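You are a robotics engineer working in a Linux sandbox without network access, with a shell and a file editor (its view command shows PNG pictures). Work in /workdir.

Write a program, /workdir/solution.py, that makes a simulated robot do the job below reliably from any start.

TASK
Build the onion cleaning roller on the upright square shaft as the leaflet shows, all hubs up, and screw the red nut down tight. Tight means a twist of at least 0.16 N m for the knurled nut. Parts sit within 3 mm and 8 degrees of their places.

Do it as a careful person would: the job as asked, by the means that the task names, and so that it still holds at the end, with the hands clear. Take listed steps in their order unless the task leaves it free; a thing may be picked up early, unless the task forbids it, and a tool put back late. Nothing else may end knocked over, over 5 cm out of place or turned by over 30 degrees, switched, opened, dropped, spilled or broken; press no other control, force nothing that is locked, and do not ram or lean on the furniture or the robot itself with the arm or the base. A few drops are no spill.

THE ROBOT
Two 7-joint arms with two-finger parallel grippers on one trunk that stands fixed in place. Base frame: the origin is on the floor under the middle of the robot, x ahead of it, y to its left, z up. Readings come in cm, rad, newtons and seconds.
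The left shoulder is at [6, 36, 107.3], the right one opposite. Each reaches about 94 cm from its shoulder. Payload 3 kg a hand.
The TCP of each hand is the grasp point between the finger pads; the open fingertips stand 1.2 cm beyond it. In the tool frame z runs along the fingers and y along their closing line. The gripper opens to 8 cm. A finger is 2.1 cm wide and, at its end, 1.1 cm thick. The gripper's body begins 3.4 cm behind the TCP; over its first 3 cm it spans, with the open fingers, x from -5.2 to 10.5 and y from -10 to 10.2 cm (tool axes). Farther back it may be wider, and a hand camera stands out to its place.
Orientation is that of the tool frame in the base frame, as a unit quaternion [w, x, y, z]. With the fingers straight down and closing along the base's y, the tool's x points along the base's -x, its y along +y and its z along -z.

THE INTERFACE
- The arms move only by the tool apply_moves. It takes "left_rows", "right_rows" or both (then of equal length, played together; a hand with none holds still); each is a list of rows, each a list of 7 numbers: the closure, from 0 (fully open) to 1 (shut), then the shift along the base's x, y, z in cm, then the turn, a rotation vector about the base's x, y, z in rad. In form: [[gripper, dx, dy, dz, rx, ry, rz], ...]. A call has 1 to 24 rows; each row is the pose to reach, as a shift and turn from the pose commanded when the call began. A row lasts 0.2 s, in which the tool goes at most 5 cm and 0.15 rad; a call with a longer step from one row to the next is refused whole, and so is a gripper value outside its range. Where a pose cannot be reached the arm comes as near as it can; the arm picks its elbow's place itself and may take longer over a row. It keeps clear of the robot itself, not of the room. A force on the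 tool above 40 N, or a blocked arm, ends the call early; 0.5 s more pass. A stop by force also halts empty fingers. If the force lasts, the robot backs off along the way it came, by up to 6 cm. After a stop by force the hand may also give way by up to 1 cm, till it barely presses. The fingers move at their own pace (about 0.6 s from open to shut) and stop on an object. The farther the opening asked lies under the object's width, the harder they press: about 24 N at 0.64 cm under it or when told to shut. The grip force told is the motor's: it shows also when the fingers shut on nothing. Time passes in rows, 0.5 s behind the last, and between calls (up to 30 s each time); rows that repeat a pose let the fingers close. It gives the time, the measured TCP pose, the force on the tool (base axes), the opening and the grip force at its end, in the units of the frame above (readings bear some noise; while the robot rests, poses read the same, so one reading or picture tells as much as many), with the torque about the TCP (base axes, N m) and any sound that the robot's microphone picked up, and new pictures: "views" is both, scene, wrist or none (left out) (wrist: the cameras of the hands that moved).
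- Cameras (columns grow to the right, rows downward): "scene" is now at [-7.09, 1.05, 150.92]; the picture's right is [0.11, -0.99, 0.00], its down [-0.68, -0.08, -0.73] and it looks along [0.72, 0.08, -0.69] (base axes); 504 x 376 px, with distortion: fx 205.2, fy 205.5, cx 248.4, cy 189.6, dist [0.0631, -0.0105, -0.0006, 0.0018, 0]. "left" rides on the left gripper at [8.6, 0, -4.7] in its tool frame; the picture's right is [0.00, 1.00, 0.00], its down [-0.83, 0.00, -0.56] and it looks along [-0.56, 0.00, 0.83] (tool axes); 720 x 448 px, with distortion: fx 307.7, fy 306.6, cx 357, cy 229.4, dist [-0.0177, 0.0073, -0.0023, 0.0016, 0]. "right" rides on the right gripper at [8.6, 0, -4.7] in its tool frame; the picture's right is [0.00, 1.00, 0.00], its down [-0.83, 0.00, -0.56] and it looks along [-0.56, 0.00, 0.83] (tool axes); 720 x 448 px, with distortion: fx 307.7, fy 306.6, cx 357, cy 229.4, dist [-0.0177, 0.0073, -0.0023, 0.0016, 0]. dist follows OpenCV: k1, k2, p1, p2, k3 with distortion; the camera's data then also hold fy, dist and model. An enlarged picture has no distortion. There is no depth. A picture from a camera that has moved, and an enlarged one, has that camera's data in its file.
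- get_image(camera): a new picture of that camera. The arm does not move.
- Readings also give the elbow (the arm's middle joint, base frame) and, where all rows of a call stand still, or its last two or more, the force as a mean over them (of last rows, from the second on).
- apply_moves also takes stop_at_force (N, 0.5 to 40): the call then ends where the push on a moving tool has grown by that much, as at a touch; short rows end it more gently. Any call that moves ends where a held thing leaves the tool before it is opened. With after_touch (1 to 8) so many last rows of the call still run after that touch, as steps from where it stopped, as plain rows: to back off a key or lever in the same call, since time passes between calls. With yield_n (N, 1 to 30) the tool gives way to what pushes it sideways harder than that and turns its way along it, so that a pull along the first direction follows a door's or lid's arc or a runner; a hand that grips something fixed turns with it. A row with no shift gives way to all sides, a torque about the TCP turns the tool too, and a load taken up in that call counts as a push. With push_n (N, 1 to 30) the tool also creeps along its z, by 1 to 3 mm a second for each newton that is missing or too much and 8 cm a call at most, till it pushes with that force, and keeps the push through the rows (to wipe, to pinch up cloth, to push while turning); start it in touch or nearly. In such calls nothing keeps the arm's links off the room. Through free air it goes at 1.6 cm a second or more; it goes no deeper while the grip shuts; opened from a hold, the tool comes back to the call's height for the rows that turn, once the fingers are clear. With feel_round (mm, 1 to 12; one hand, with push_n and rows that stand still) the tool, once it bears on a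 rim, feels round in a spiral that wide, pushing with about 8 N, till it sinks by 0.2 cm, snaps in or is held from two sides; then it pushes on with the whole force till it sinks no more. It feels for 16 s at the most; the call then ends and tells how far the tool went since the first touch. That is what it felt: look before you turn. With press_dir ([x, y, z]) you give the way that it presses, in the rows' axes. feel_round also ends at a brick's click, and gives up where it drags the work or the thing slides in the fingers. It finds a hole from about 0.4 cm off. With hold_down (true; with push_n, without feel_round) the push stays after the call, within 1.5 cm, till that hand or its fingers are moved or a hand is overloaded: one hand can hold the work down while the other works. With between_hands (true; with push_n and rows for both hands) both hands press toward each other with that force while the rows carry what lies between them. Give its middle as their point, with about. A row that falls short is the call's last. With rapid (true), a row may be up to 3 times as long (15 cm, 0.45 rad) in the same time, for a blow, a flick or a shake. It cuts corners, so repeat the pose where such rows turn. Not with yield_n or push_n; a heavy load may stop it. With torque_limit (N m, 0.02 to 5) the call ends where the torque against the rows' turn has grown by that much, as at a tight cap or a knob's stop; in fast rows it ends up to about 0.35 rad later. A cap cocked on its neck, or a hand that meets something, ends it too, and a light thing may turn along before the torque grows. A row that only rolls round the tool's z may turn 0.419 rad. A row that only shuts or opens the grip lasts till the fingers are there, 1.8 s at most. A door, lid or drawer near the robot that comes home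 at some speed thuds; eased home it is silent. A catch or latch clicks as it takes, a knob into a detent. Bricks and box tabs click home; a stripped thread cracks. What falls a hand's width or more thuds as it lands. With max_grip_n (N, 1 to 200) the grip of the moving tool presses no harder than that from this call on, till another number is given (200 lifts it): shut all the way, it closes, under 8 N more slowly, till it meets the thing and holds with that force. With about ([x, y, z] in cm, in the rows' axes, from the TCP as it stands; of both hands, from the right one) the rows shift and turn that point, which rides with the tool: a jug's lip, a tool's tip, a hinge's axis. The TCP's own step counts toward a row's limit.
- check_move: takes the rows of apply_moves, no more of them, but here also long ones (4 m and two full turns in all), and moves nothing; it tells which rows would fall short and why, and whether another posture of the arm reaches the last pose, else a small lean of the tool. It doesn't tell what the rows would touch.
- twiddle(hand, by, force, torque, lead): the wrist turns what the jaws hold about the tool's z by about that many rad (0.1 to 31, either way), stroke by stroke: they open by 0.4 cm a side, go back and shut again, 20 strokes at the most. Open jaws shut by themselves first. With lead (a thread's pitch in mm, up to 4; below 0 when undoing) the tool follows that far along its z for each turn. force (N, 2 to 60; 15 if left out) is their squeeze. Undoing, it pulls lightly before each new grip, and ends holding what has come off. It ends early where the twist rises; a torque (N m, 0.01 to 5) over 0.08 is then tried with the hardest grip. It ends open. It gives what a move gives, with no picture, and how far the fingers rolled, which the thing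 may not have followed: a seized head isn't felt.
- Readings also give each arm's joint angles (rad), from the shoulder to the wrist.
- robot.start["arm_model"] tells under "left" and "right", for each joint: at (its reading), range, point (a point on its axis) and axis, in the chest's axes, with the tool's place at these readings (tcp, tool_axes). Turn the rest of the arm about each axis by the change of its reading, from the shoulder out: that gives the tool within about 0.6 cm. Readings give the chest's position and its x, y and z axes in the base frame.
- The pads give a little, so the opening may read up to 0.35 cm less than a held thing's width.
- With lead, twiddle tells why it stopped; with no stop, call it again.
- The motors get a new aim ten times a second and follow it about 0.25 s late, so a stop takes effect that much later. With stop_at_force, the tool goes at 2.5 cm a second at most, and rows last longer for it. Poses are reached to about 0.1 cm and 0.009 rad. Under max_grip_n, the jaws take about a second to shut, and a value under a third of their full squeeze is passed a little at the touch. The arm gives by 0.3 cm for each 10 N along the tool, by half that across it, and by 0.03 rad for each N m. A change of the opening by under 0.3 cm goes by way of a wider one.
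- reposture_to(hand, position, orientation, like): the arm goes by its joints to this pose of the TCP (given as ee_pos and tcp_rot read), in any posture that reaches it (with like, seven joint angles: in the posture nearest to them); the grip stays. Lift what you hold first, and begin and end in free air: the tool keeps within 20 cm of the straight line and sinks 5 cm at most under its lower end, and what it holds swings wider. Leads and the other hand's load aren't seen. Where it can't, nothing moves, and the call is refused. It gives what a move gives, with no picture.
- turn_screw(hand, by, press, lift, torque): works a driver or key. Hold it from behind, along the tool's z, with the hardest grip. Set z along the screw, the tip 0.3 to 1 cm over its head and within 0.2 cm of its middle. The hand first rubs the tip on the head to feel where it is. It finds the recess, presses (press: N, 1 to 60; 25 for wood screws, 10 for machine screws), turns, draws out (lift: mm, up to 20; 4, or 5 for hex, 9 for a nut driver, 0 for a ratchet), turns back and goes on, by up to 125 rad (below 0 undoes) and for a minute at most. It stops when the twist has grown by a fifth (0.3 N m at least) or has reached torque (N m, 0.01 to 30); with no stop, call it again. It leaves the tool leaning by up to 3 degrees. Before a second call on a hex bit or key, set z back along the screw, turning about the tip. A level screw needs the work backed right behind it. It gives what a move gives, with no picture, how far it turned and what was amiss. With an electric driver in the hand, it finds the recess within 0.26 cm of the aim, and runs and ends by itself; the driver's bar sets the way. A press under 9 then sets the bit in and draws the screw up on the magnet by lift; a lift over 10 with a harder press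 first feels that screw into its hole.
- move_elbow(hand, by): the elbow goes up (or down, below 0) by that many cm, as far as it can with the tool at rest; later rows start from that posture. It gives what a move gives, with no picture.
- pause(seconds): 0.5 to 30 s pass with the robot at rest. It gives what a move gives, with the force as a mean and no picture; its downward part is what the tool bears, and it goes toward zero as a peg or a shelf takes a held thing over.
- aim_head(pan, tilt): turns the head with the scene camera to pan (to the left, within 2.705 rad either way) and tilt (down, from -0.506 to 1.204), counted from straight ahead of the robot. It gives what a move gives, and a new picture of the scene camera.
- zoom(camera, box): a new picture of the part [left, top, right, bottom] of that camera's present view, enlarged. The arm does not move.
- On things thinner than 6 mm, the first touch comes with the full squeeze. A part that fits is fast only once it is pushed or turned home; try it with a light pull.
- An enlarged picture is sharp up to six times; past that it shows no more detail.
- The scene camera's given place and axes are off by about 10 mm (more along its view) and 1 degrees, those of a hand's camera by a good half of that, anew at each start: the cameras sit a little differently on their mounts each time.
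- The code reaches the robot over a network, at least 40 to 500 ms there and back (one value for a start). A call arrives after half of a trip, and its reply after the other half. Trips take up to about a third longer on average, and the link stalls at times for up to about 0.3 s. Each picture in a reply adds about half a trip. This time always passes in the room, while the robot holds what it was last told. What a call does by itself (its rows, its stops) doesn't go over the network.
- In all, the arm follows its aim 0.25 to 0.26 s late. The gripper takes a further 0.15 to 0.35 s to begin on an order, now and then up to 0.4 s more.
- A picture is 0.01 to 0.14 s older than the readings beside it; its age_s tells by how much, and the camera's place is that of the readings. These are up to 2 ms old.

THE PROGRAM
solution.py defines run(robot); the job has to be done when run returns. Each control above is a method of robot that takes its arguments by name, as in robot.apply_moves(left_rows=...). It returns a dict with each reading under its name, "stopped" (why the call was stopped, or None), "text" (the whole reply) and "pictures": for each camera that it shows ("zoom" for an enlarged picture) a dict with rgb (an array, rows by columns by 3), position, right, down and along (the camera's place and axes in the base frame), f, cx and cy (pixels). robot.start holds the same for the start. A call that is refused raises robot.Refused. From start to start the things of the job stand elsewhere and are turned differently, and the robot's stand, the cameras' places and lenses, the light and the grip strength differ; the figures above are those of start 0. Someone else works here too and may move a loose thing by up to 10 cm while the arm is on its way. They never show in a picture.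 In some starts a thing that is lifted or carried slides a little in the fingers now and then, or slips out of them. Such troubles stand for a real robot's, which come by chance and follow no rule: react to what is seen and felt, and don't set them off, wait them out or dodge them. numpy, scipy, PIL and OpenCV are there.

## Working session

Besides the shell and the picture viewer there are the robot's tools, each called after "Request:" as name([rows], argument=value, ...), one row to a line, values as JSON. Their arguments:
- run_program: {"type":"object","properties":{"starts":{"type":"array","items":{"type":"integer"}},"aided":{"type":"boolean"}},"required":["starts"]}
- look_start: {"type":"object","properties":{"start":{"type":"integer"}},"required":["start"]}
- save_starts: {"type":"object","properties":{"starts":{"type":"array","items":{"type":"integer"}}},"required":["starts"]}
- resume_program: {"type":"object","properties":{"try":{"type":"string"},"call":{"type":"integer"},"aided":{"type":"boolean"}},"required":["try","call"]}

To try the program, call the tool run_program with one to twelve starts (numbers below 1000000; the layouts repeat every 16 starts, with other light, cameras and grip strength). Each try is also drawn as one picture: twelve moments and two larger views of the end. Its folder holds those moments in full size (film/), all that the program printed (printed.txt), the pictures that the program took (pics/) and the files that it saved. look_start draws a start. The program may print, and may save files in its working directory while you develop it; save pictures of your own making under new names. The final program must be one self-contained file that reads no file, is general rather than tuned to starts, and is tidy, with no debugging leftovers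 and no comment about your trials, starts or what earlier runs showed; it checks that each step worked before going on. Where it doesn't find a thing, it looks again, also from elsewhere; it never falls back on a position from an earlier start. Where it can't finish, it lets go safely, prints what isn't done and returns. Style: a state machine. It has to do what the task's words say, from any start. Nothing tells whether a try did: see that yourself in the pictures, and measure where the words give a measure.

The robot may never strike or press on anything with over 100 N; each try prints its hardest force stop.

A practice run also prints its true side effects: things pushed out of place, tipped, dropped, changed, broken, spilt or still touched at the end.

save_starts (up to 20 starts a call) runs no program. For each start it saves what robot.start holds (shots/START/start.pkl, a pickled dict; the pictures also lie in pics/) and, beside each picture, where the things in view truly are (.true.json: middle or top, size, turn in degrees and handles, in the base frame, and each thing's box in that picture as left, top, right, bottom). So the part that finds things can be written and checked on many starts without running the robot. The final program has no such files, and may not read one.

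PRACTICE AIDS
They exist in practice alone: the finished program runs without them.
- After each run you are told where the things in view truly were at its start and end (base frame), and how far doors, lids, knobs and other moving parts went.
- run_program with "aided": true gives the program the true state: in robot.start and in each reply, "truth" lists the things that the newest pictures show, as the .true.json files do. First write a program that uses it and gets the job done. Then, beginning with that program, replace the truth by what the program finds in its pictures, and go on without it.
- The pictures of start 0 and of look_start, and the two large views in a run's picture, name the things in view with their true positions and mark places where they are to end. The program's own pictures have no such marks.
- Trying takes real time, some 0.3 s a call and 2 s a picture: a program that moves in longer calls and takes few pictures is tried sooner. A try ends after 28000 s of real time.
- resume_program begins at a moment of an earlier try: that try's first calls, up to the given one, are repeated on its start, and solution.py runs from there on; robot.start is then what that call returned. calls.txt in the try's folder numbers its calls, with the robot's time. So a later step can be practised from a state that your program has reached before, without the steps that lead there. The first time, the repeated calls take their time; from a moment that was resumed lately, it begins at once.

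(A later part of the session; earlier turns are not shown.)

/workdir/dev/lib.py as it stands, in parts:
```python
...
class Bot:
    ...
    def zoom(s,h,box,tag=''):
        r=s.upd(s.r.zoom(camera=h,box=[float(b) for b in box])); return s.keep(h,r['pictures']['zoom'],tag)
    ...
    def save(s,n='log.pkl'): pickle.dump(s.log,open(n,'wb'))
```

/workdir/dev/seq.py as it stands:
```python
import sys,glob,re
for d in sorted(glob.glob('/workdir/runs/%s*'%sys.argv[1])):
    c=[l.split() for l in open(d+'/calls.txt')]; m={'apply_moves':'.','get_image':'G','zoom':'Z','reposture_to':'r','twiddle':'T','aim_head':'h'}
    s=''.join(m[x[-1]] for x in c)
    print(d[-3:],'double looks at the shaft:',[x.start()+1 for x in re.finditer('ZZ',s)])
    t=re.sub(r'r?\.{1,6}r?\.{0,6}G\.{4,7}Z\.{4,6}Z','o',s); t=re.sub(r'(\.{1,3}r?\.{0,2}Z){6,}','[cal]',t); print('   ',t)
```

Request:
run_program(starts=[628,629,630,631,632,633,634,635,636,637,638,639])

```text
start 628: the program ran to its end; ended at 886 s after 315 calls; force stops 0; side effects: none; picture: runs/052_start628/film.png
truly, at the start (base frame, cm): ball bearing middle [69.5, -8.4, 74.6], turned -95.0 degrees; end flange middle [80.6, -4.8, 74.6], turned -79.0 degrees; blue star middle [62.9, 17.9, 74.9], turned -77.0 degrees; white spacer middle [58.5, -1.8, 74.5], turned -100.0 degrees; yellow star middle [63.3, 34.4, 74.9], turned -77.0 degrees; white spacer middle [63.2, -14.8, 74.5], turned -109.0 degrees; blue star middle [75.1, 31.0, 74.9], turned -77.0 degrees; white spacer middle [58.4, -21.3, 74.5], turned -101.0 degrees; yellow star middle [89.0, 34.9, 74.9], turned -92.0 degrees; white spacer middle [60.1, -28.1, 74.5], turned -86.0 degrees; blue star middle [78.6, 19.7, 74.9], turned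 -89.0 degrees; end flange middle [80.0, -20.0, 74.6], turned -102.0 degrees; ball bearing middle [71.5, -17.4, 74.6], turned -65.0 degrees; white spacer middle [70.2, -27.3, 74.5], turned -116.0 degrees; drive pulley middle [90.8, -24.3, 74.8], turned -101.0 degrees; knurled nut middle [82.4, -27.8, 74.8], turned 58.0 degrees
truly, at the end (base frame, cm): ball bearing middle [67.5, 4.0, 77.0], turned -107.0 degrees; end flange middle [67.5, 4.0, 78.2], turned -90.0 degrees; blue star middle [67.5, 4.0, 79.8], turned -90.0 degrees; yellow star middle [67.5, 4.0, 82.7], turned -90.0 degrees; white spacer middle [67.5, 4.1, 84.1], turned -84.0 degrees; blue star middle [67.5, 4.0, 91.3], turned -90.0 degrees; white spacer middle [67.5, 4.1, 87.0], turned -76.0 degrees; yellow star middle [67.5, 4.1, 88.4], turned -90.0 degrees; white spacer middle [67.5, 4.0, 95.2], turned -64.0 degrees; blue star middle [67.5, 4.0, 85.5], turned -90.0 degrees; end flange middle [67.5, 4.0, 92.8], turned -91.0 degrees; ball bearing middle [67.4, 4.0, 94.1], turned -42.0 degrees; white spacer middle [67.5, 4.0, 89.9], turned -94.0 degrees; drive pulley middle [67.5, 4.0, 96.6], turned -90.0 degrees; knurled nut middle [67.5, 4.0, 98.2], turned 79.0 degrees

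start 629: the program ran to its end; ended at 812 s after 292 calls; force stops 0; side effects: none; picture: runs/052_start629/film.png
truly, at the start (base frame, cm): ball bearing middle [68.8, -7.9, 74.6], turned -85.0 degrees; end flange middle [78.3, -3.2, 74.6], turned -117.0 degrees; blue star middle [62.5, 16.9, 74.9], turned -72.0 degrees; white spacer middle [59.8, -4.5, 74.5], turned -98.0 degrees; yellow star middle [64.0, 33.7, 74.9], turned -93.0 degrees; white spacer middle [60.3, -9.7, 74.5], turned -109.0 degrees; blue star middle [75.4, 33.4, 74.9], turned -70.0 degrees; white spacer middle [57.9, -15.8, 74.5], turned -94.0 degrees; yellow star middle [87.9, 34.6, 74.9], turned -93.0 degrees; white spacer middle [61.6, -26.4, 74.5], turned -139.0 degrees; blue star middle [77.9, 18.9, 74.9], turned -51.0 degrees; end flange middle [77.6, -14.2, 74.6], turned -109.0 degrees; ball bearing middle [69.9, -19.6, 74.6], turned -89.0 degrees; white spacer middle [77.6, -24.7, 74.5], turned -79.0 degrees; drive pulley middle [84.9, -28.4, 74.8], turned -69.0 degrees; knurled nut middle [68.1, -13.7, 74.8], turned 82.0 degrees
truly, at the end (base frame, cm): ball bearing middle [67.5, 4.0, 77.0], turned -73.0 degrees; end flange middle [67.5, 4.0, 78.2], turned -90.0 degrees; blue star middle [67.5, 4.0, 79.8], turned -89.0 degrees; yellow star middle [67.5, 4.0, 82.7], turned -91.0 degrees; white spacer middle [67.6, 4.0, 84.1], turned -108.0 degrees; blue star middle [67.5, 4.0, 91.3], turned -90.0 degrees; white spacer middle [67.4, 4.0, 87.0], turned -73.0 degrees; yellow star middle [67.5, 4.0, 88.4], turned -90.0 degrees; white spacer middle [67.5, 4.0, 95.2], turned -116.0 degrees; blue star middle [67.5, 4.0, 85.5], turned -90.0 degrees; end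 flange middle [67.5, 4.0, 92.8], turned -90.0 degrees; ball bearing middle [67.5, 4.0, 94.1], turned -66.0 degrees; white spacer middle [67.5, 4.0, 89.9], turned -56.0 degrees; drive pulley middle [67.5, 4.0, 96.6], turned 0.0 degrees; knurled nut middle [67.5, 4.0, 98.2], turned 104.0 degrees

start 630: the program ran to its end; ended at 854 s after 319 calls; force stops 0; side effects: none; picture: runs/052_start630/film.png
truly, at the start (base frame, cm): ball bearing middle [69.6, -7.0, 74.6], turned -72.0 degrees; end flange middle [77.2, -5.9, 74.6], turned -77.0 degrees; blue star middle [62.3, 17.0, 74.9], turned -71.0 degrees; white spacer middle [59.4, -3.3, 74.5], turned -72.0 degrees; yellow star middle [62.6, 30.3, 74.9], turned -85.0 degrees; white spacer middle [61.1, -9.0, 74.5], turned -83.0 degrees; blue star middle [73.9, 31.3, 74.9], turned -79.0 degrees; white spacer middle [60.4, -15.8, 74.5], turned -72.0 degrees; yellow star middle [88.8, 34.9, 74.9], turned -80.0 degrees; white spacer middle [62.3, -29.6, 74.5], turned -118.0 degrees; blue star middle [79.6, 11.3, 74.9], turned -70.0 degrees; end flange middle [79.3, -15.8, 74.6], turned -112.0 degrees; ball bearing middle [69.8, -15.5, 74.6], turned -74.0 degrees; white spacer middle [68.4, -26.9, 74.5], turned -72.0 degrees; drive pulley middle [87.9, -27.1, 74.8], turned -101.0 degrees; knurled nut middle [74.8, -24.3, 74.8], turned 106.0 degrees
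truly, at the end (base frame, cm): ball bearing middle [67.6, 4.0, 77.0], turned -74.0 degrees; end flange middle [67.5, 4.0, 78.2], turned -89.0 degrees; blue star middle [67.5, 4.0, 79.8], turned -90.0 degrees; white spacer middle [67.5, 4.0, 81.2], turned -76.0 degrees; yellow star middle [67.5, 4.0, 82.7], turned -90.0 degrees; white spacer middle [67.5, 4.0, 84.1], turned -82.0 degrees; blue star middle [67.5, 4.0, 91.3], turned -90.0 degrees; white spacer middle [67.5, 4.0, 87.0], turned -50.0 degrees; yellow star middle [67.5, 4.0, 88.4], turned -90.0 degrees; white spacer middle [67.5, 4.0, 95.2], turned -96.0 degrees; blue star middle [67.5, 4.0, 85.5], turned -90.0 degrees; end flange middle [67.5, 4.0, 92.8], turned -89.0 degrees; ball bearing middle [67.5, 4.0, 94.1], turned -52.0 degrees; white spacer middle [67.5, 4.0, 89.9], turned -49.0 degrees; drive pulley middle [67.5, 4.0, 96.6], turned -90.0 degrees; knurled nut middle [67.5, 4.0, 98.2], turned 133.0 degrees

start 631: the program ran to its end; ended at 1154 s after 386 calls; force stops 0; side effects: none; picture: runs/052_start631/film.png
truly, at the start (base frame, cm): ball bearing middle [71.2, -10.0, 74.6], turned -83.0 degrees; end flange middle [79.1, -4.5, 74.6], turned -93.0 degrees; blue star middle [62.0, 18.2, 74.9], turned -81.0 degrees; white spacer middle [65.2, -7.9, 74.5], turned -67.0 degrees; yellow star middle [62.3, 32.8, 74.9], turned -94.0 degrees; white spacer middle [59.2, -11.4, 74.5], turned -104.0 degrees; blue star middle [74.7, 31.5, 74.9], turned -65.0 degrees; white spacer middle [61.5, -19.3, 74.5], turned -79.0 degrees; yellow star middle [91.6, 33.1, 74.9], turned -70.0 degrees; white spacer middle [62.0, -24.6, 74.5], turned -89.0 degrees; blue star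 middle [81.0, 19.4, 74.9], turned -97.0 degrees; end flange middle [83.8, -17.1, 74.6], turned -82.0 degrees; ball bearing middle [70.2, -18.5, 74.6], turned -104.0 degrees; white spacer middle [74.3, -29.2, 74.5], turned -99.0 degrees; drive pulley middle [89.6, -27.3, 74.8], turned -70.0 degrees; knurled nut middle [80.4, -29.1, 74.8], turned 76.0 degrees
truly, at the end (base frame, cm): ball bearing middle [67.5, 4.0, 77.0], turned -76.0 degrees; end flange middle [67.5, 4.0, 78.2], turned -91.0 degrees; blue star middle [67.5, 4.0, 79.8], turned -90.0 degrees; white spacer middle [67.5, 4.0, 81.2], turned -43.0 degrees; yellow star middle [67.5, 4.0, 82.7], turned -90.0 degrees; white spacer middle [67.5, 3.9, 84.1], turned -11.0 degrees; blue star middle [67.5, 4.0, 91.3], turned -90.0 degrees; white spacer middle [67.5, 4.0, 87.0], turned -56.0 degrees; yellow star middle [67.5, 4.0, 88.4], turned -91.0 degrees; white spacer middle [67.5, 4.0, 89.9], turned -68.0 degrees; blue star middle [67.5, 4.0, 85.5], turned -90.0 degrees; end flange middle [67.5, 4.0, 92.8], turned -90.0 degrees; ball bearing middle [67.5, 3.9, 94.1], turned -89.0 degrees; white spacer middle [67.4, 4.0, 95.2], turned -77.0 degrees; drive pulley middle [67.5, 4.0, 96.6], turned -90.0 degrees; knurled nut middle [67.5, 4.0, 98.2], turned 103.0 degrees

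start 632: the program ran to its end; ended at 952 s after 307 calls; force stops 0; side effects: none; picture: runs/052_start632/film.png
truly, at the start (base frame, cm): ball bearing middle [72.1, -10.1, 74.6], turned -94.0 degrees; end flange middle [80.4, -7.9, 74.6], turned -110.0 degrees; blue star middle [61.1, 16.5, 74.9], turned -75.0 degrees; white spacer middle [61.0, -6.0, 74.5], turned -63.0 degrees; yellow star middle [62.9, 30.0, 74.9], turned -76.0 degrees; white spacer middle [59.9, -12.4, 74.5], turned -98.0 degrees; blue star middle [75.4, 31.0, 74.9], turned -81.0 degrees; white spacer middle [61.2, -20.8, 74.5], turned -130.0 degrees; yellow star middle [94.1, 31.0, 74.9], turned -76.0 degrees; white spacer middle [59.8, -27.4, 74.5], turned -92.0 degrees; blue star middle [76.8, 19.5, 74.9], turned -95.0 degrees; end flange middle [80.1, -17.5, 74.6], turned -100.0 degrees; ball bearing middle [68.7, -17.4, 74.6], turned -106.0 degrees; white spacer middle [73.3, -24.4, 74.5], turned -86.0 degrees; drive pulley middle [90.6, -25.8, 74.8], turned -75.0 degrees; knurled nut middle [80.5, -26.7, 74.8], turned 95.0 degrees
truly, at the end (base frame, cm): ball bearing middle [67.5, 4.0, 77.0], turned -77.0 degrees; end flange middle [67.5, 4.0, 78.2], turned -90.0 degrees; blue star middle [67.4, 4.1, 79.8], turned -90.0 degrees; white spacer middle [67.5, 4.0, 81.2], turned -64.0 degrees; yellow star middle [67.5, 4.1, 82.7], turned -90.0 degrees; white spacer middle [67.6, 4.0, 84.1], turned -75.0 degrees; blue star middle [67.5, 4.0, 91.3], turned -90.0 degrees; white spacer middle [67.4, 4.0, 87.0], turned -106.0 degrees; yellow star middle [67.5, 4.0, 88.4], turned -90.0 degrees; white spacer middle [67.5, 4.0, 95.2], turned -70.0 degrees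; blue star middle [67.5, 4.0, 85.5], turned -90.0 degrees; end flange middle [67.5, 4.1, 92.8], turned -90.0 degrees; ball bearing middle [67.5, 4.0, 94.1], turned -83.0 degrees; white spacer middle [67.5, 4.0, 89.9], turned -65.0 degrees; drive pulley middle [67.5, 4.0, 96.6], turned -90.0 degrees; knurled nut middle [67.5, 4.0, 98.2], turned 122.0 degrees

start 633: the program ran to its end; ended at 906 s after 303 calls; force stops 0; side effects: none; picture: runs/052_start633/film.png
truly, at the start (base frame, cm): ball bearing middle [70.5, -7.1, 74.6], turned -86.0 degrees; end flange middle [80.3, -3.9, 74.6], turned -87.0 degrees; blue star middle [62.5, 16.7, 74.9], turned -78.0 degrees; white spacer middle [60.4, -8.0, 74.5], turned -89.0 degrees; yellow star middle [62.7, 28.5, 74.9], turned -89.0 degrees; white spacer middle [59.8, -14.2, 74.5], turned -99.0 degrees; blue star middle [74.6, 30.0, 74.9], turned -94.0 degrees; white spacer middle [63.2, -20.4, 74.5], turned -65.0 degrees; yellow star middle [91.6, 34.3, 74.9], turned -75.0 degrees; white spacer middle [60.7, -28.2, 74.5], turned -83.0 degrees; blue star middle [81.0, 7.2, 74.9], turned -68.0 degrees; end flange middle [77.8, -13.4, 74.6], turned -80.0 degrees; ball bearing middle [69.2, -16.3, 74.6], turned -81.0 degrees; white spacer middle [76.2, -22.8, 74.5], turned -94.0 degrees; drive pulley middle [86.0, -26.0, 74.8], turned -63.0 degrees; knurled nut middle [74.4, -29.6, 74.8], turned 67.0 degrees
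truly, at the end (base frame, cm): ball bearing middle [67.5, 4.0, 77.0], turned -85.0 degrees; end flange middle [67.5, 4.0, 78.2], turned -90.0 degrees; blue star middle [67.5, 4.0, 79.8], turned -90.0 degrees; white spacer middle [67.5, 4.0, 81.2], turned -89.0 degrees; yellow star middle [67.5, 4.0, 82.7], turned -90.0 degrees; white spacer middle [67.5, 4.0, 84.1], turned -77.0 degrees; blue star middle [67.5, 4.0, 91.3], turned -91.0 degrees; white spacer middle [67.5, 4.0, 87.0], turned -35.0 degrees; yellow star middle [67.5, 4.0, 88.4], turned -90.0 degrees; white spacer middle [67.5, 4.0, 95.2], turned -61.0 degrees; blue star middle [67.5, 4.0, 85.5], turned -90.0 degrees; end flange middle [67.5, 4.0, 92.8], turned -90.0 degrees; ball bearing middle [67.5, 4.0, 94.1], turned -60.0 degrees; white spacer middle [67.5, 4.0, 89.9], turned -71.0 degrees; drive pulley middle [67.5, 4.0, 96.6], turned -90.0 degrees; knurled nut middle [67.5, 4.0, 98.2], turned 83.0 degrees

start 634: the program ran to its end; ended at 838 s after 294 calls; force stops 0; side effects: none; picture: runs/052_start634/film.png
truly, at the start (base frame, cm): ball bearing middle [70.1, -10.1, 74.6], turned -81.0 degrees; end flange middle [77.5, -7.8, 74.6], turned -91.0 degrees; blue star middle [61.6, 18.4, 74.9], turned -77.0 degrees; white spacer middle [60.0, -8.1, 74.5], turned -87.0 degrees; yellow star middle [63.4, 31.9, 74.9], turned -98.0 degrees; white spacer middle [61.5, -14.4, 74.5], turned -86.0 degrees; blue star middle [75.5, 34.4, 74.9], turned -76.0 degrees; white spacer middle [61.5, -19.3, 74.5], turned -85.0 degrees; yellow star middle [91.5, 33.3, 74.9], turned -80.0 degrees; white spacer middle [62.5, -25.0, 74.5], turned -123.0 degrees; blue star middle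 [78.9, 19.4, 74.9], turned -55.0 degrees; end flange middle [79.0, -17.5, 74.6], turned -89.0 degrees; ball bearing middle [70.5, -18.6, 74.6], turned -93.0 degrees; white spacer middle [68.7, -28.3, 74.5], turned -132.0 degrees; drive pulley middle [88.4, -27.0, 74.8], turned -66.0 degrees; knurled nut middle [80.4, -24.0, 74.8], turned 78.0 degrees
truly, at the end (base frame, cm): ball bearing middle [67.4, 4.0, 77.0], turned -43.0 degrees; end flange middle [67.5, 4.1, 78.2], turned -90.0 degrees; blue star middle [67.5, 4.0, 79.8], turned -90.0 degrees; white spacer middle [67.5, 4.0, 81.2], turned -86.0 degrees; yellow star middle [67.5, 4.1, 82.7], turned -90.0 degrees; white spacer middle [67.5, 4.0, 84.1], turned -64.0 degrees; blue star middle [67.5, 4.0, 91.3], turned -90.0 degrees; white spacer middle [67.5, 4.0, 87.0], turned -63.0 degrees; yellow star middle [67.5, 4.0, 88.4], turned -90.0 degrees; white spacer middle [67.5, 4.0, 89.9], turned -102.0 degrees; blue star middle [67.5, 4.0, 85.5], turned -90.0 degrees; end flange middle [67.5, 4.1, 92.8], turned -90.0 degrees; ball bearing middle [67.5, 4.0, 94.1], turned -69.0 degrees; white spacer middle [67.5, 4.0, 95.2], turned -109.0 degrees; drive pulley middle [67.5, 4.0, 96.6], turned -90.0 degrees; knurled nut middle [67.5, 4.0, 98.2], turned 104.0 degrees

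start 635: the program ran to its end; ended at 830 s after 292 calls; force stops 0; side effects: none; picture: runs/052_start635/film.png
truly, at the start (base frame, cm): ball bearing middle [72.8, -7.5, 74.6], turned -89.0 degrees; end flange middle [81.4, -2.2, 74.6], turned -94.0 degrees; blue star middle [62.9, 17.6, 74.9], turned -70.0 degrees; white spacer middle [64.8, -7.2, 74.5], turned -80.0 degrees; yellow star middle [63.7, 34.0, 74.9], turned -93.0 degrees; white spacer middle [58.9, -14.7, 74.5], turned -80.0 degrees; blue star middle [75.4, 31.9, 74.9], turned -77.0 degrees; white spacer middle [61.2, -20.7, 74.5], turned -94.0 degrees; yellow star middle [92.7, 34.3, 74.9], turned -85.0 degrees; white spacer middle [62.5, -29.0, 74.5], turned -88.0 degrees; blue star middle [77.5, 20.4, 74.9], turned -95.0 degrees; end flange middle [81.3, -15.7, 74.6], turned -122.0 degrees; ball bearing middle [70.2, -17.8, 74.6], turned -103.0 degrees; white spacer middle [68.9, -28.8, 74.5], turned -127.0 degrees; drive pulley middle [89.5, -26.9, 74.8], turned -110.0 degrees; knurled nut middle [79.5, -27.0, 74.8], turned 121.0 degrees
truly, at the end (base frame, cm): ball bearing middle [67.5, 4.0, 77.0], turned -86.0 degrees; end flange middle [67.5, 4.0, 78.2], turned -90.0 degrees; blue star middle [67.5, 4.0, 79.8], turned -90.0 degrees; white spacer middle [67.5, 4.0, 81.2], turned -79.0 degrees; yellow star middle [67.5, 4.0, 82.7], turned -90.0 degrees; white spacer middle [67.5, 4.0, 84.1], turned -44.0 degrees; blue star middle [67.5, 4.0, 91.3], turned -90.0 degrees; white spacer middle [67.5, 3.9, 87.0], turned -72.0 degrees; yellow star middle [67.5, 4.0, 88.4], turned -92.0 degrees; white spacer middle [67.4, 4.0, 95.2], turned -66.0 degrees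; blue star middle [67.5, 4.0, 85.5], turned -90.0 degrees; end flange middle [67.5, 4.0, 92.8], turned -90.0 degrees; ball bearing middle [67.5, 4.0, 94.1], turned -80.0 degrees; white spacer middle [67.5, 4.0, 89.9], turned -105.0 degrees; drive pulley middle [67.5, 4.0, 96.6], turned -90.0 degrees; knurled nut middle [67.5, 4.0, 98.2], turned 148.0 degrees

start 636: the program ran to its end; ended at 799 s after 291 calls; force stops 0; side effects: none; picture: runs/052_start636/film.png
truly, at the start (base frame, cm): ball bearing middle [68.4, -10.8, 74.6], turned -87.0 degrees; end flange middle [79.4, -2.0, 74.6], turned -93.0 degrees; blue star middle [61.3, 16.3, 74.9], turned -74.0 degrees; white spacer middle [59.7, -4.3, 74.5], turned -114.0 degrees; yellow star middle [62.0, 31.7, 74.9], turned -84.0 degrees; white spacer middle [60.1, -10.8, 74.5], turned -95.0 degrees; blue star middle [73.9, 33.9, 74.9], turned -60.0 degrees; white spacer middle [59.0, -17.8, 74.5], turned -92.0 degrees; yellow star middle [87.7, 34.0, 74.9], turned -101.0 degrees; white spacer middle [61.7, -24.5, 74.5], turned -116.0 degrees; blue star middle [74.5, 20.3, 74.9], turned -94.0 degrees; end flange middle [80.2, -12.5, 74.6], turned -85.0 degrees; ball bearing middle [71.6, -18.6, 74.6], turned -73.0 degrees; white spacer middle [68.3, -24.5, 74.5], turned -98.0 degrees; drive pulley middle [87.6, -27.0, 74.8], turned -57.0 degrees; knurled nut middle [78.9, -27.8, 74.8], turned 112.0 degrees
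truly, at the end (base frame, cm): ball bearing middle [67.5, 4.0, 77.0], turned -66.0 degrees; end flange middle [67.5, 4.0, 78.2], turned -90.0 degrees; blue star middle [67.5, 4.0, 79.8], turned -90.0 degrees; yellow star middle [67.5, 4.0, 82.7], turned -90.0 degrees; white spacer middle [67.5, 4.0, 84.1], turned -97.0 degrees; blue star middle [67.5, 4.0, 91.3], turned -90.0 degrees; white spacer middle [67.5, 4.1, 87.0], turned -77.0 degrees; yellow star middle [67.5, 4.0, 88.4], turned -90.0 degrees; white spacer middle [67.5, 4.0, 95.2], turned -93.0 degrees; blue star middle [67.5, 4.0, 85.5], turned -90.0 degrees; end flange middle [67.5, 4.0, 92.8], turned -89.0 degrees; ball bearing middle [67.5, 4.0, 94.1], turned -51.0 degrees; white spacer middle [67.5, 3.9, 89.9], turned -75.0 degrees; drive pulley middle [67.5, 4.0, 96.6], turned -90.0 degrees; knurled nut middle [67.5, 4.0, 98.2], turned 139.0 degrees

start 637: the program ran to its end; ended at 916 s after 289 calls; force stops 0; side effects: none; picture: runs/052_start637/film.png
truly, at the start (base frame, cm): ball bearing middle [69.9, -10.5, 74.6], turned -84.0 degrees; end flange middle [78.1, -3.5, 74.6], turned -123.0 degrees; blue star middle [62.6, 17.4, 74.9], turned -80.0 degrees; white spacer middle [60.3, -7.0, 74.5], turned -114.0 degrees; yellow star middle [61.4, 29.1, 74.9], turned -87.0 degrees; white spacer middle [61.7, -13.3, 74.5], turned -107.0 degrees; blue star middle [76.1, 33.1, 74.9], turned -88.0 degrees; white spacer middle [61.0, -20.4, 74.5], turned -98.0 degrees; yellow star middle [90.6, 31.3, 74.9], turned -73.0 degrees; white spacer middle [58.4, -29.5, 74.5], turned -111.0 degrees; blue star middle [75.9, 21.4, 74.9], turned -77.0 degrees; end flange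 middle [80.0, -16.7, 74.6], turned -78.0 degrees; ball bearing middle [69.1, -17.6, 74.6], turned -70.0 degrees; white spacer middle [70.2, -26.7, 74.5], turned -97.0 degrees; drive pulley middle [88.5, -25.6, 74.8], turned -113.0 degrees; knurled nut middle [76.2, -24.2, 74.8], turned 96.0 degrees
truly, at the end (base frame, cm): ball bearing middle [67.5, 4.1, 77.0], turned -67.0 degrees; end flange middle [67.5, 4.0, 78.2], turned -90.0 degrees; blue star middle [67.5, 4.0, 79.8], turned -90.0 degrees; yellow star middle [67.4, 4.0, 82.7], turned -90.0 degrees; white spacer middle [67.5, 4.1, 84.1], turned -85.0 degrees; blue star middle [67.5, 4.0, 91.3], turned -90.0 degrees; white spacer middle [67.5, 4.0, 87.0], turned -76.0 degrees; yellow star middle [67.5, 4.0, 88.4], turned -90.0 degrees; white spacer middle [67.5, 4.0, 95.2], turned -89.0 degrees; blue star middle [67.5, 4.0, 85.5], turned -90.0 degrees; end flange middle [67.5, 4.0, 92.8], turned -89.0 degrees; ball bearing middle [67.6, 4.0, 94.1], turned -47.0 degrees; white spacer middle [67.5, 4.0, 89.9], turned -75.0 degrees; drive pulley middle [67.5, 4.1, 96.6], turned -90.0 degrees; knurled nut middle [67.5, 4.0, 98.2], turned -171.0 degrees

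start 638: the program ran to its end; ended at 1168 s after 348 calls; force stops 0; side effects: none; picture: runs/052_start638/film.png
truly, at the start (base frame, cm): ball bearing middle [62.8, -30.9, 74.6], turned -138.0 degrees; end flange middle [54.2, -25.4, 74.6], turned -162.0 degrees; blue star middle [77.7, -13.8, 74.9], turned -171.0 degrees; white spacer middle [54.5, -15.1, 74.5], turned 172.0 degrees; yellow star middle [90.2, -11.4, 74.9], turned -164.0 degrees; white spacer middle [48.1, -10.7, 74.5], turned 163.0 degrees; blue star middle [91.9, -25.3, 74.9], turned -162.0 degrees; white spacer middle [40.9, -8.5, 74.5], turned -168.0 degrees; yellow star middle [92.8, -43.6, 74.9], turned -179.0 degrees; white spacer middle [31.8, -10.9, 74.5], turned 169.0 degrees; blue star middle [80.9, -28.7, 74.9], turned 180.0 degrees; end flange middle [44.2, -27.2, 74.6], turned -161.0 degrees; ball bearing middle [44.0, -17.8, 74.6], turned -173.0 degrees; white spacer middle [37.4, -17.7, 74.5], turned 169.0 degrees; drive pulley middle [33.9, -38.4, 74.8], turned 167.0 degrees; knurled nut middle [36.0, -25.7, 74.8], turned -6.0 degrees
truly, at the end (base frame, cm): ball bearing middle [64.0, -17.5, 77.0], turned -99.0 degrees; end flange middle [64.0, -17.5, 78.2], turned -179.0 degrees; blue star middle [64.0, -17.5, 79.8], turned 179.0 degrees; white spacer middle [64.0, -17.4, 81.2], turned 173.0 degrees; yellow star middle [64.0, -17.5, 82.7], turned 180.0 degrees; white spacer middle [64.0, -17.6, 84.1], turned 164.0 degrees; blue star middle [64.0, -17.5, 91.3], turned 179.0 degrees; yellow star middle [64.0, -17.5, 88.4], turned -180.0 degrees; blue star middle [64.0, -17.5, 85.5], turned 179.0 degrees; end flange middle [64.0, -17.5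, 92.8], turned -179.0 degrees; ball bearing middle [64.0, -17.4, 94.1], turned -151.0 degrees; drive pulley middle [64.0, -17.5, 96.6], turned -180.0 degrees; knurled nut middle [64.0, -17.5, 98.2], turned -47.0 degrees; leaflet middle [65.1, -47.1, 87.3], turned 175.0 degrees

start 639: the program ran to its end; ended at 977 s after 313 calls; force stops 0; side effects: none; picture: runs/052_start639/film.png
truly, at the start (base frame, cm): ball bearing middle [69.3, 2.6, 74.6], turned -80.0 degrees; end flange middle [80.1, 7.9, 74.6], turned -104.0 degrees; blue star middle [63.0, 27.5, 74.9], turned -75.0 degrees; white spacer middle [61.0, 3.9, 74.5], turned -94.0 degrees; yellow star middle [63.6, 39.0, 74.9], turned -98.0 degrees; white spacer middle [58.9, -2.2, 74.5], turned -103.0 degrees; blue star middle [75.5, 41.2, 74.9], turned -85.0 degrees; white spacer middle [58.4, -9.5, 74.5], turned -86.0 degrees; yellow star middle [90.2, 43.9, 74.9], turned -68.0 degrees; white spacer middle [59.2, -18.6, 74.5], turned -91.0 degrees; blue star middle [74.9, 25.2, 74.9], turned -97.0 degrees; end flange middle [78.1, -4.6, 74.6], turned -112.0 degrees; ball bearing middle [70.5, -9.1, 74.6], turned -96.0 degrees; white spacer middle [68.5, -16.4, 74.5], turned -115.0 degrees; drive pulley middle [86.5, -18.0, 74.8], turned -88.0 degrees; knurled nut middle [74.4, -17.6, 74.8], turned 86.0 degrees
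truly, at the end (base frame, cm): ball bearing middle [67.5, 14.0, 77.0], turned -51.0 degrees; end flange middle [67.5, 14.1, 78.2], turned -90.0 degrees; blue star middle [67.5, 14.0, 85.5], turned -88.0 degrees; white spacer middle [67.4, 14.0, 81.2], turned -75.0 degrees; yellow star middle [67.5, 14.0, 82.7], turned -90.0 degrees; white spacer middle [67.5, 14.0, 84.1], turned -79.0 degrees; blue star middle [67.5, 14.0, 91.3], turned -90.0 degrees; white spacer middle [67.5, 14.0, 87.0], turned -63.0 degrees; yellow star middle [67.4, 14.1, 88.4], turned -90.0 degrees; blue star middle [67.5, 14.0, 79.8], turned -90.0 degrees; end flange middle [67.5, 14.1, 92.8], turned 0.0 degrees; ball bearing middle [67.5, 14.0, 94.1], turned -73.0 degrees; white spacer middle [67.5, 14.0, 89.9], turned -71.0 degrees; drive pulley middle [67.5, 14.0, 96.6], turned -89.0 degrees; knurled nut middle [67.5, 14.0, 98.2], turned 130.0 degrees
```

```bash
cd /workdir && R=$(ls runs | tail -1 | cut -c1-3) && python3 dev/seq.py $R; for d in runs/${R}_start*; do echo "$d: printed=$(cat $d/printed.txt)"; done; cmp solution.py dev/solution_final_052.py && echo same
```

```text
628 double looks at the shaft: []
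    [cal].G.G[cal].Goo....Goooooo....G.....Z..........Zooooo....G.........Go.G.....Z..TTT..Z..
629 double looks at the shaft: []
    [cal].G.G[cal].Gooooo...G.....Z.......Zooooooo.G.....Z.......Zo.G.....Z..TTT..Z..
630 double looks at the shaft: []
    [cal].G.G[cal].Goooo...G.....Z............Z.Z.....Z...G.....Z.......Z....G.....Z........Zooo...G......Gooooo.G.....Z...TTT..Z..
631 double looks at the shaft: [51, 141, 144, 215, 218, 308, 311]
    [cal].G.G[cal].GoZoo...G......G.G.....Z.......Zo...G.......ZZ.ZZ.G...G.Gooo....G........ZZ.ZZ.G.G..r..Goooo.G........ZZ.ZZ.G.r..G.Gooo.G.....Z..TTT..Z..
632 double looks at the shaft: []
    [cal].G.G[cal].G.Goooooooo....G.........Gooooooo.G.....Z...TTT..Z..
633 double looks at the shaft: []
    [cal].G.G[cal].Gooooooo...G.....Z.......Zooooooo.G.....Z..TTT..Z..
634 double looks at the shaft: []
    [cal].G.G[cal].Gooooo...Goooooooooo.G.....Z...TTT..Z..
635 double looks at the shaft: []
    [cal].G.G[cal].Gooooooooooooooo.G.....Z..TTT..Z..
636 double looks at the shaft: []
    [cal].G.G[cal].Gooooooooooooooo.G.....Z...TTT..Z..
637 double looks at the shaft: []
    [cal].G.G[cal].Gooooooooooooooo.G.....Z..TTT..Z..
638 double looks at the shaft: []
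    [cal].G.G.Goooo....G.........Go.G.Gooo....GGG.........G.....GG.........G.....G.........Go.G.....Z........Z....G.........Gooo.Goo.G.....Z......TTT..Z..
639 double looks at the shaft: []
    [cal].G.G[cal]..Goooo.G......Gooooooooo..G.....Z.......Z.....Go.....G.....Z......TTT..Z..
runs/052_start628: printed=
runs/052_start629: printed=
runs/052_start630: printed=
runs/052_start631: printed=
runs/052_start632: printed=
runs/052_start633: printed=
runs/052_start634: printed=
runs/052_start635: printed=
runs/052_start636: printed=
runs/052_start637: printed=
runs/052_start638: printed=
runs/052_start639: printed=
same
```

```bash
cd /workdir && python3 - <<'P'
from PIL import Image, ImageDraw
import glob, os, re
def sheet(files, out, cols=4, w=400):
    h=int(w*448/720); rows=(len(files)+cols-1)//cols
    S=Image.new('RGB',(cols*w,rows*h))
    for i,f in enumerate(files):
        im=Image.open(f).convert('RGB').resize((w,h))
        ImageDraw.Draw(im).text((4,4),f.split('start')[1][:3]+' '+os.path.basename(f),fill=(255,0,255))
        S.paste(im,((i%cols)*w,(i//cols)*h))
    S.save(out)
sheet([sorted(glob.glob(d+'/pics/*zoom.png'))[-1] for d in sorted(glob.glob('runs/052_start*'))],'/tmp/ends.png')
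def pics(s):
    c=[l.split()[-1] for l in open(f'runs/052_start{s}/calls.txt')]
    idx=[i+1 for i,x in enumerate(c) if x in('zoom','get_image')]
    f=[p for p in sorted(glob.glob(f'runs/052_start{s}/pics/*.png')) if '/000_' not in p]
    assert len(f)==len(idx); return dict(zip(idx,f))
p=pics(631); k=sorted(p); sel=[]
for n in (51,141,215,308):
    i=k.index(n); sel+= [p[k[j]] for j in ((i-2,i-1,i,i+1) if n==51 else (i-1,i,i+5,i+6))]
p=pics(630); k=sorted(p); i=next(j for j in range(20,len(k)-1) if k[j+1]-k[j]==2 and 'zoom' in p[k[j]])
sel+=[p[k[j]] for j in (i-1,i,i+1,i+2)]
sheet(sel,'/tmp/slips.png')
P
```

```text
(no output)
```

View /tmp/ends.png

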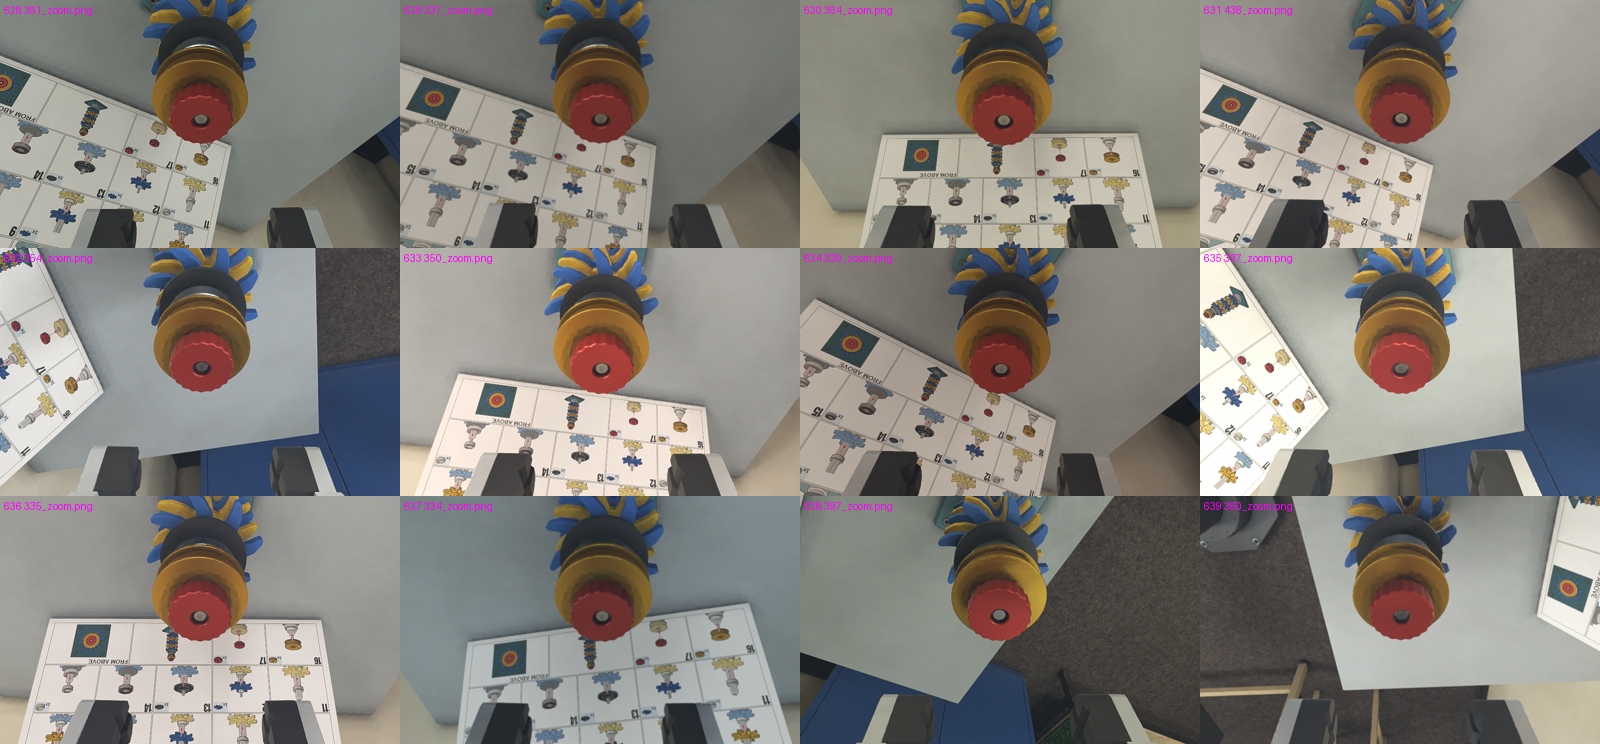

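View /tmp/slips.png

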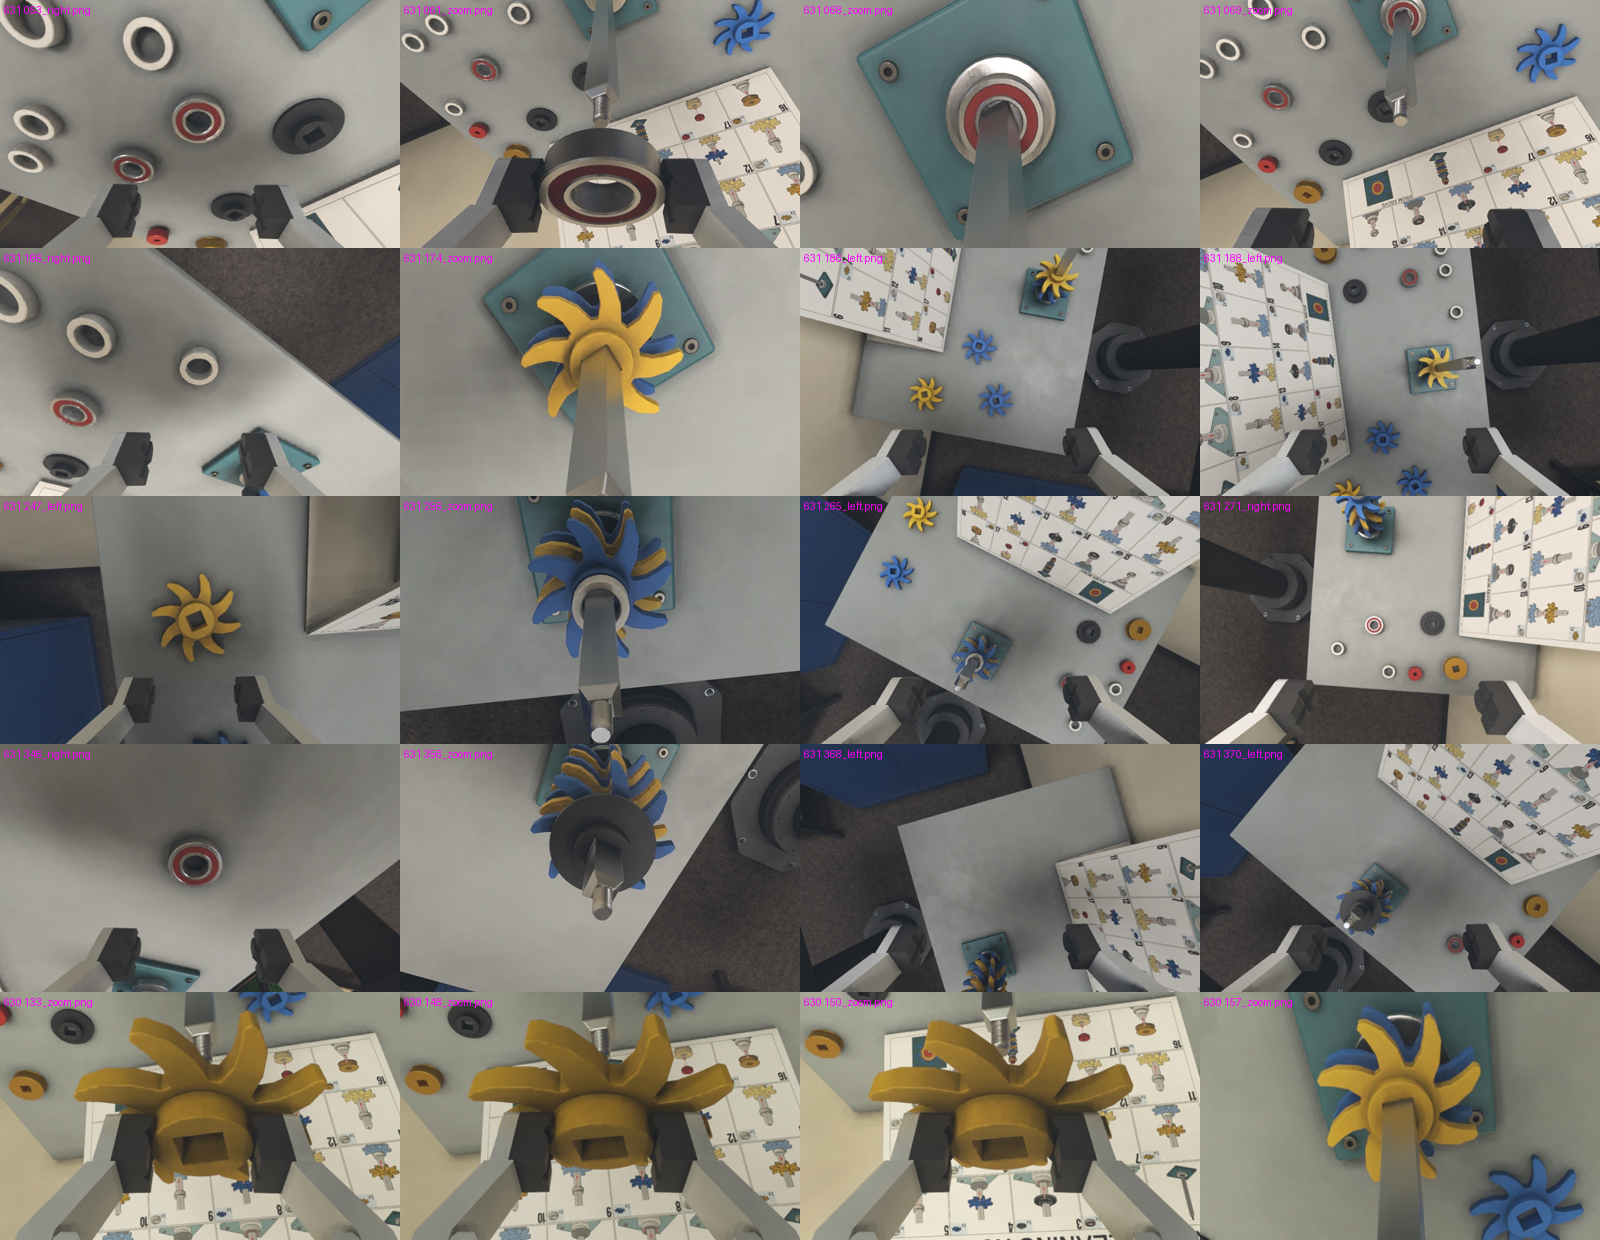

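View /workdir/runs/052_start638/film.png

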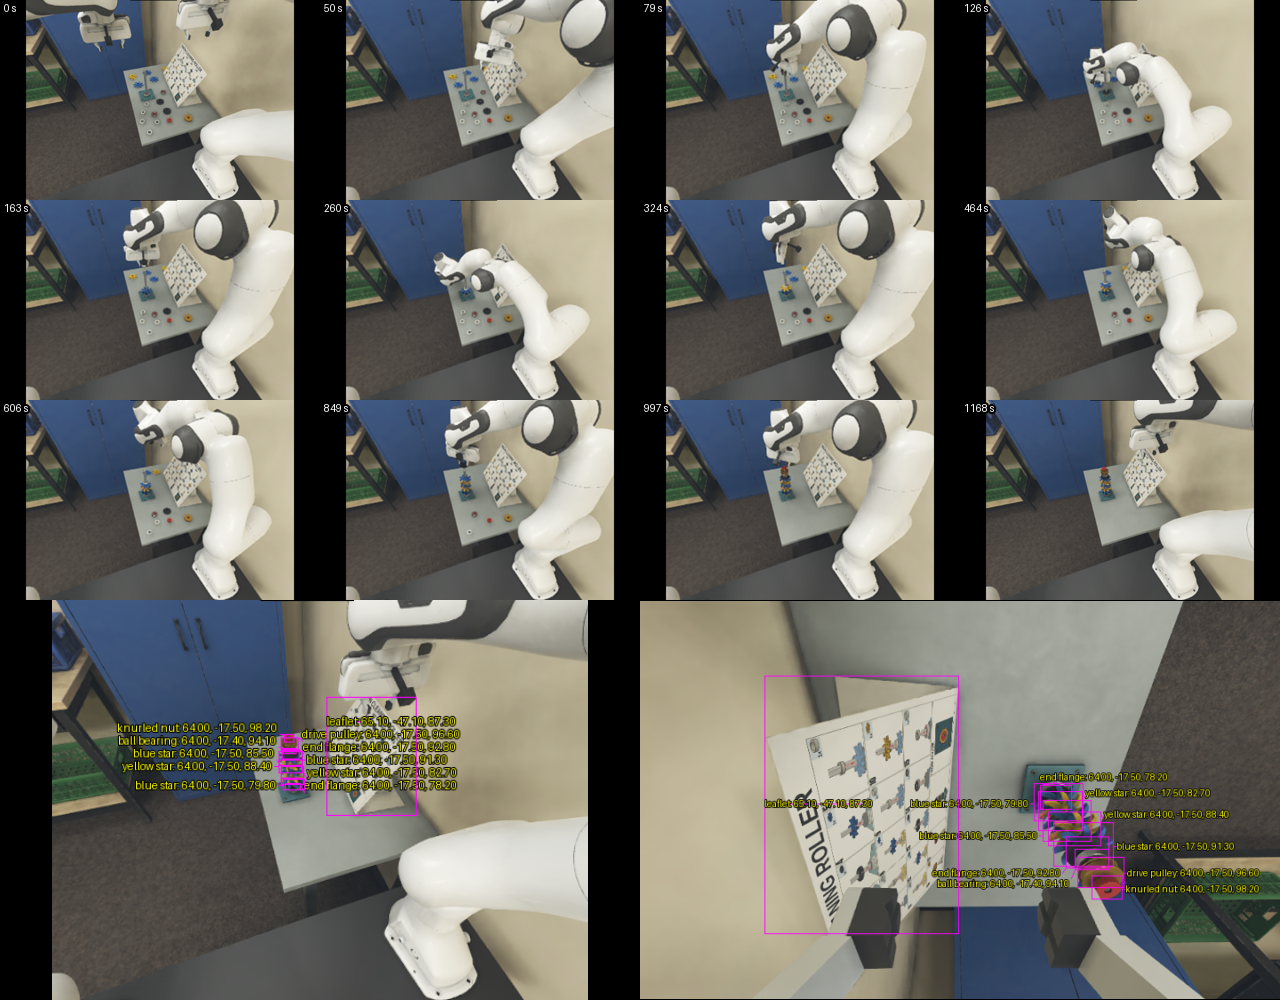

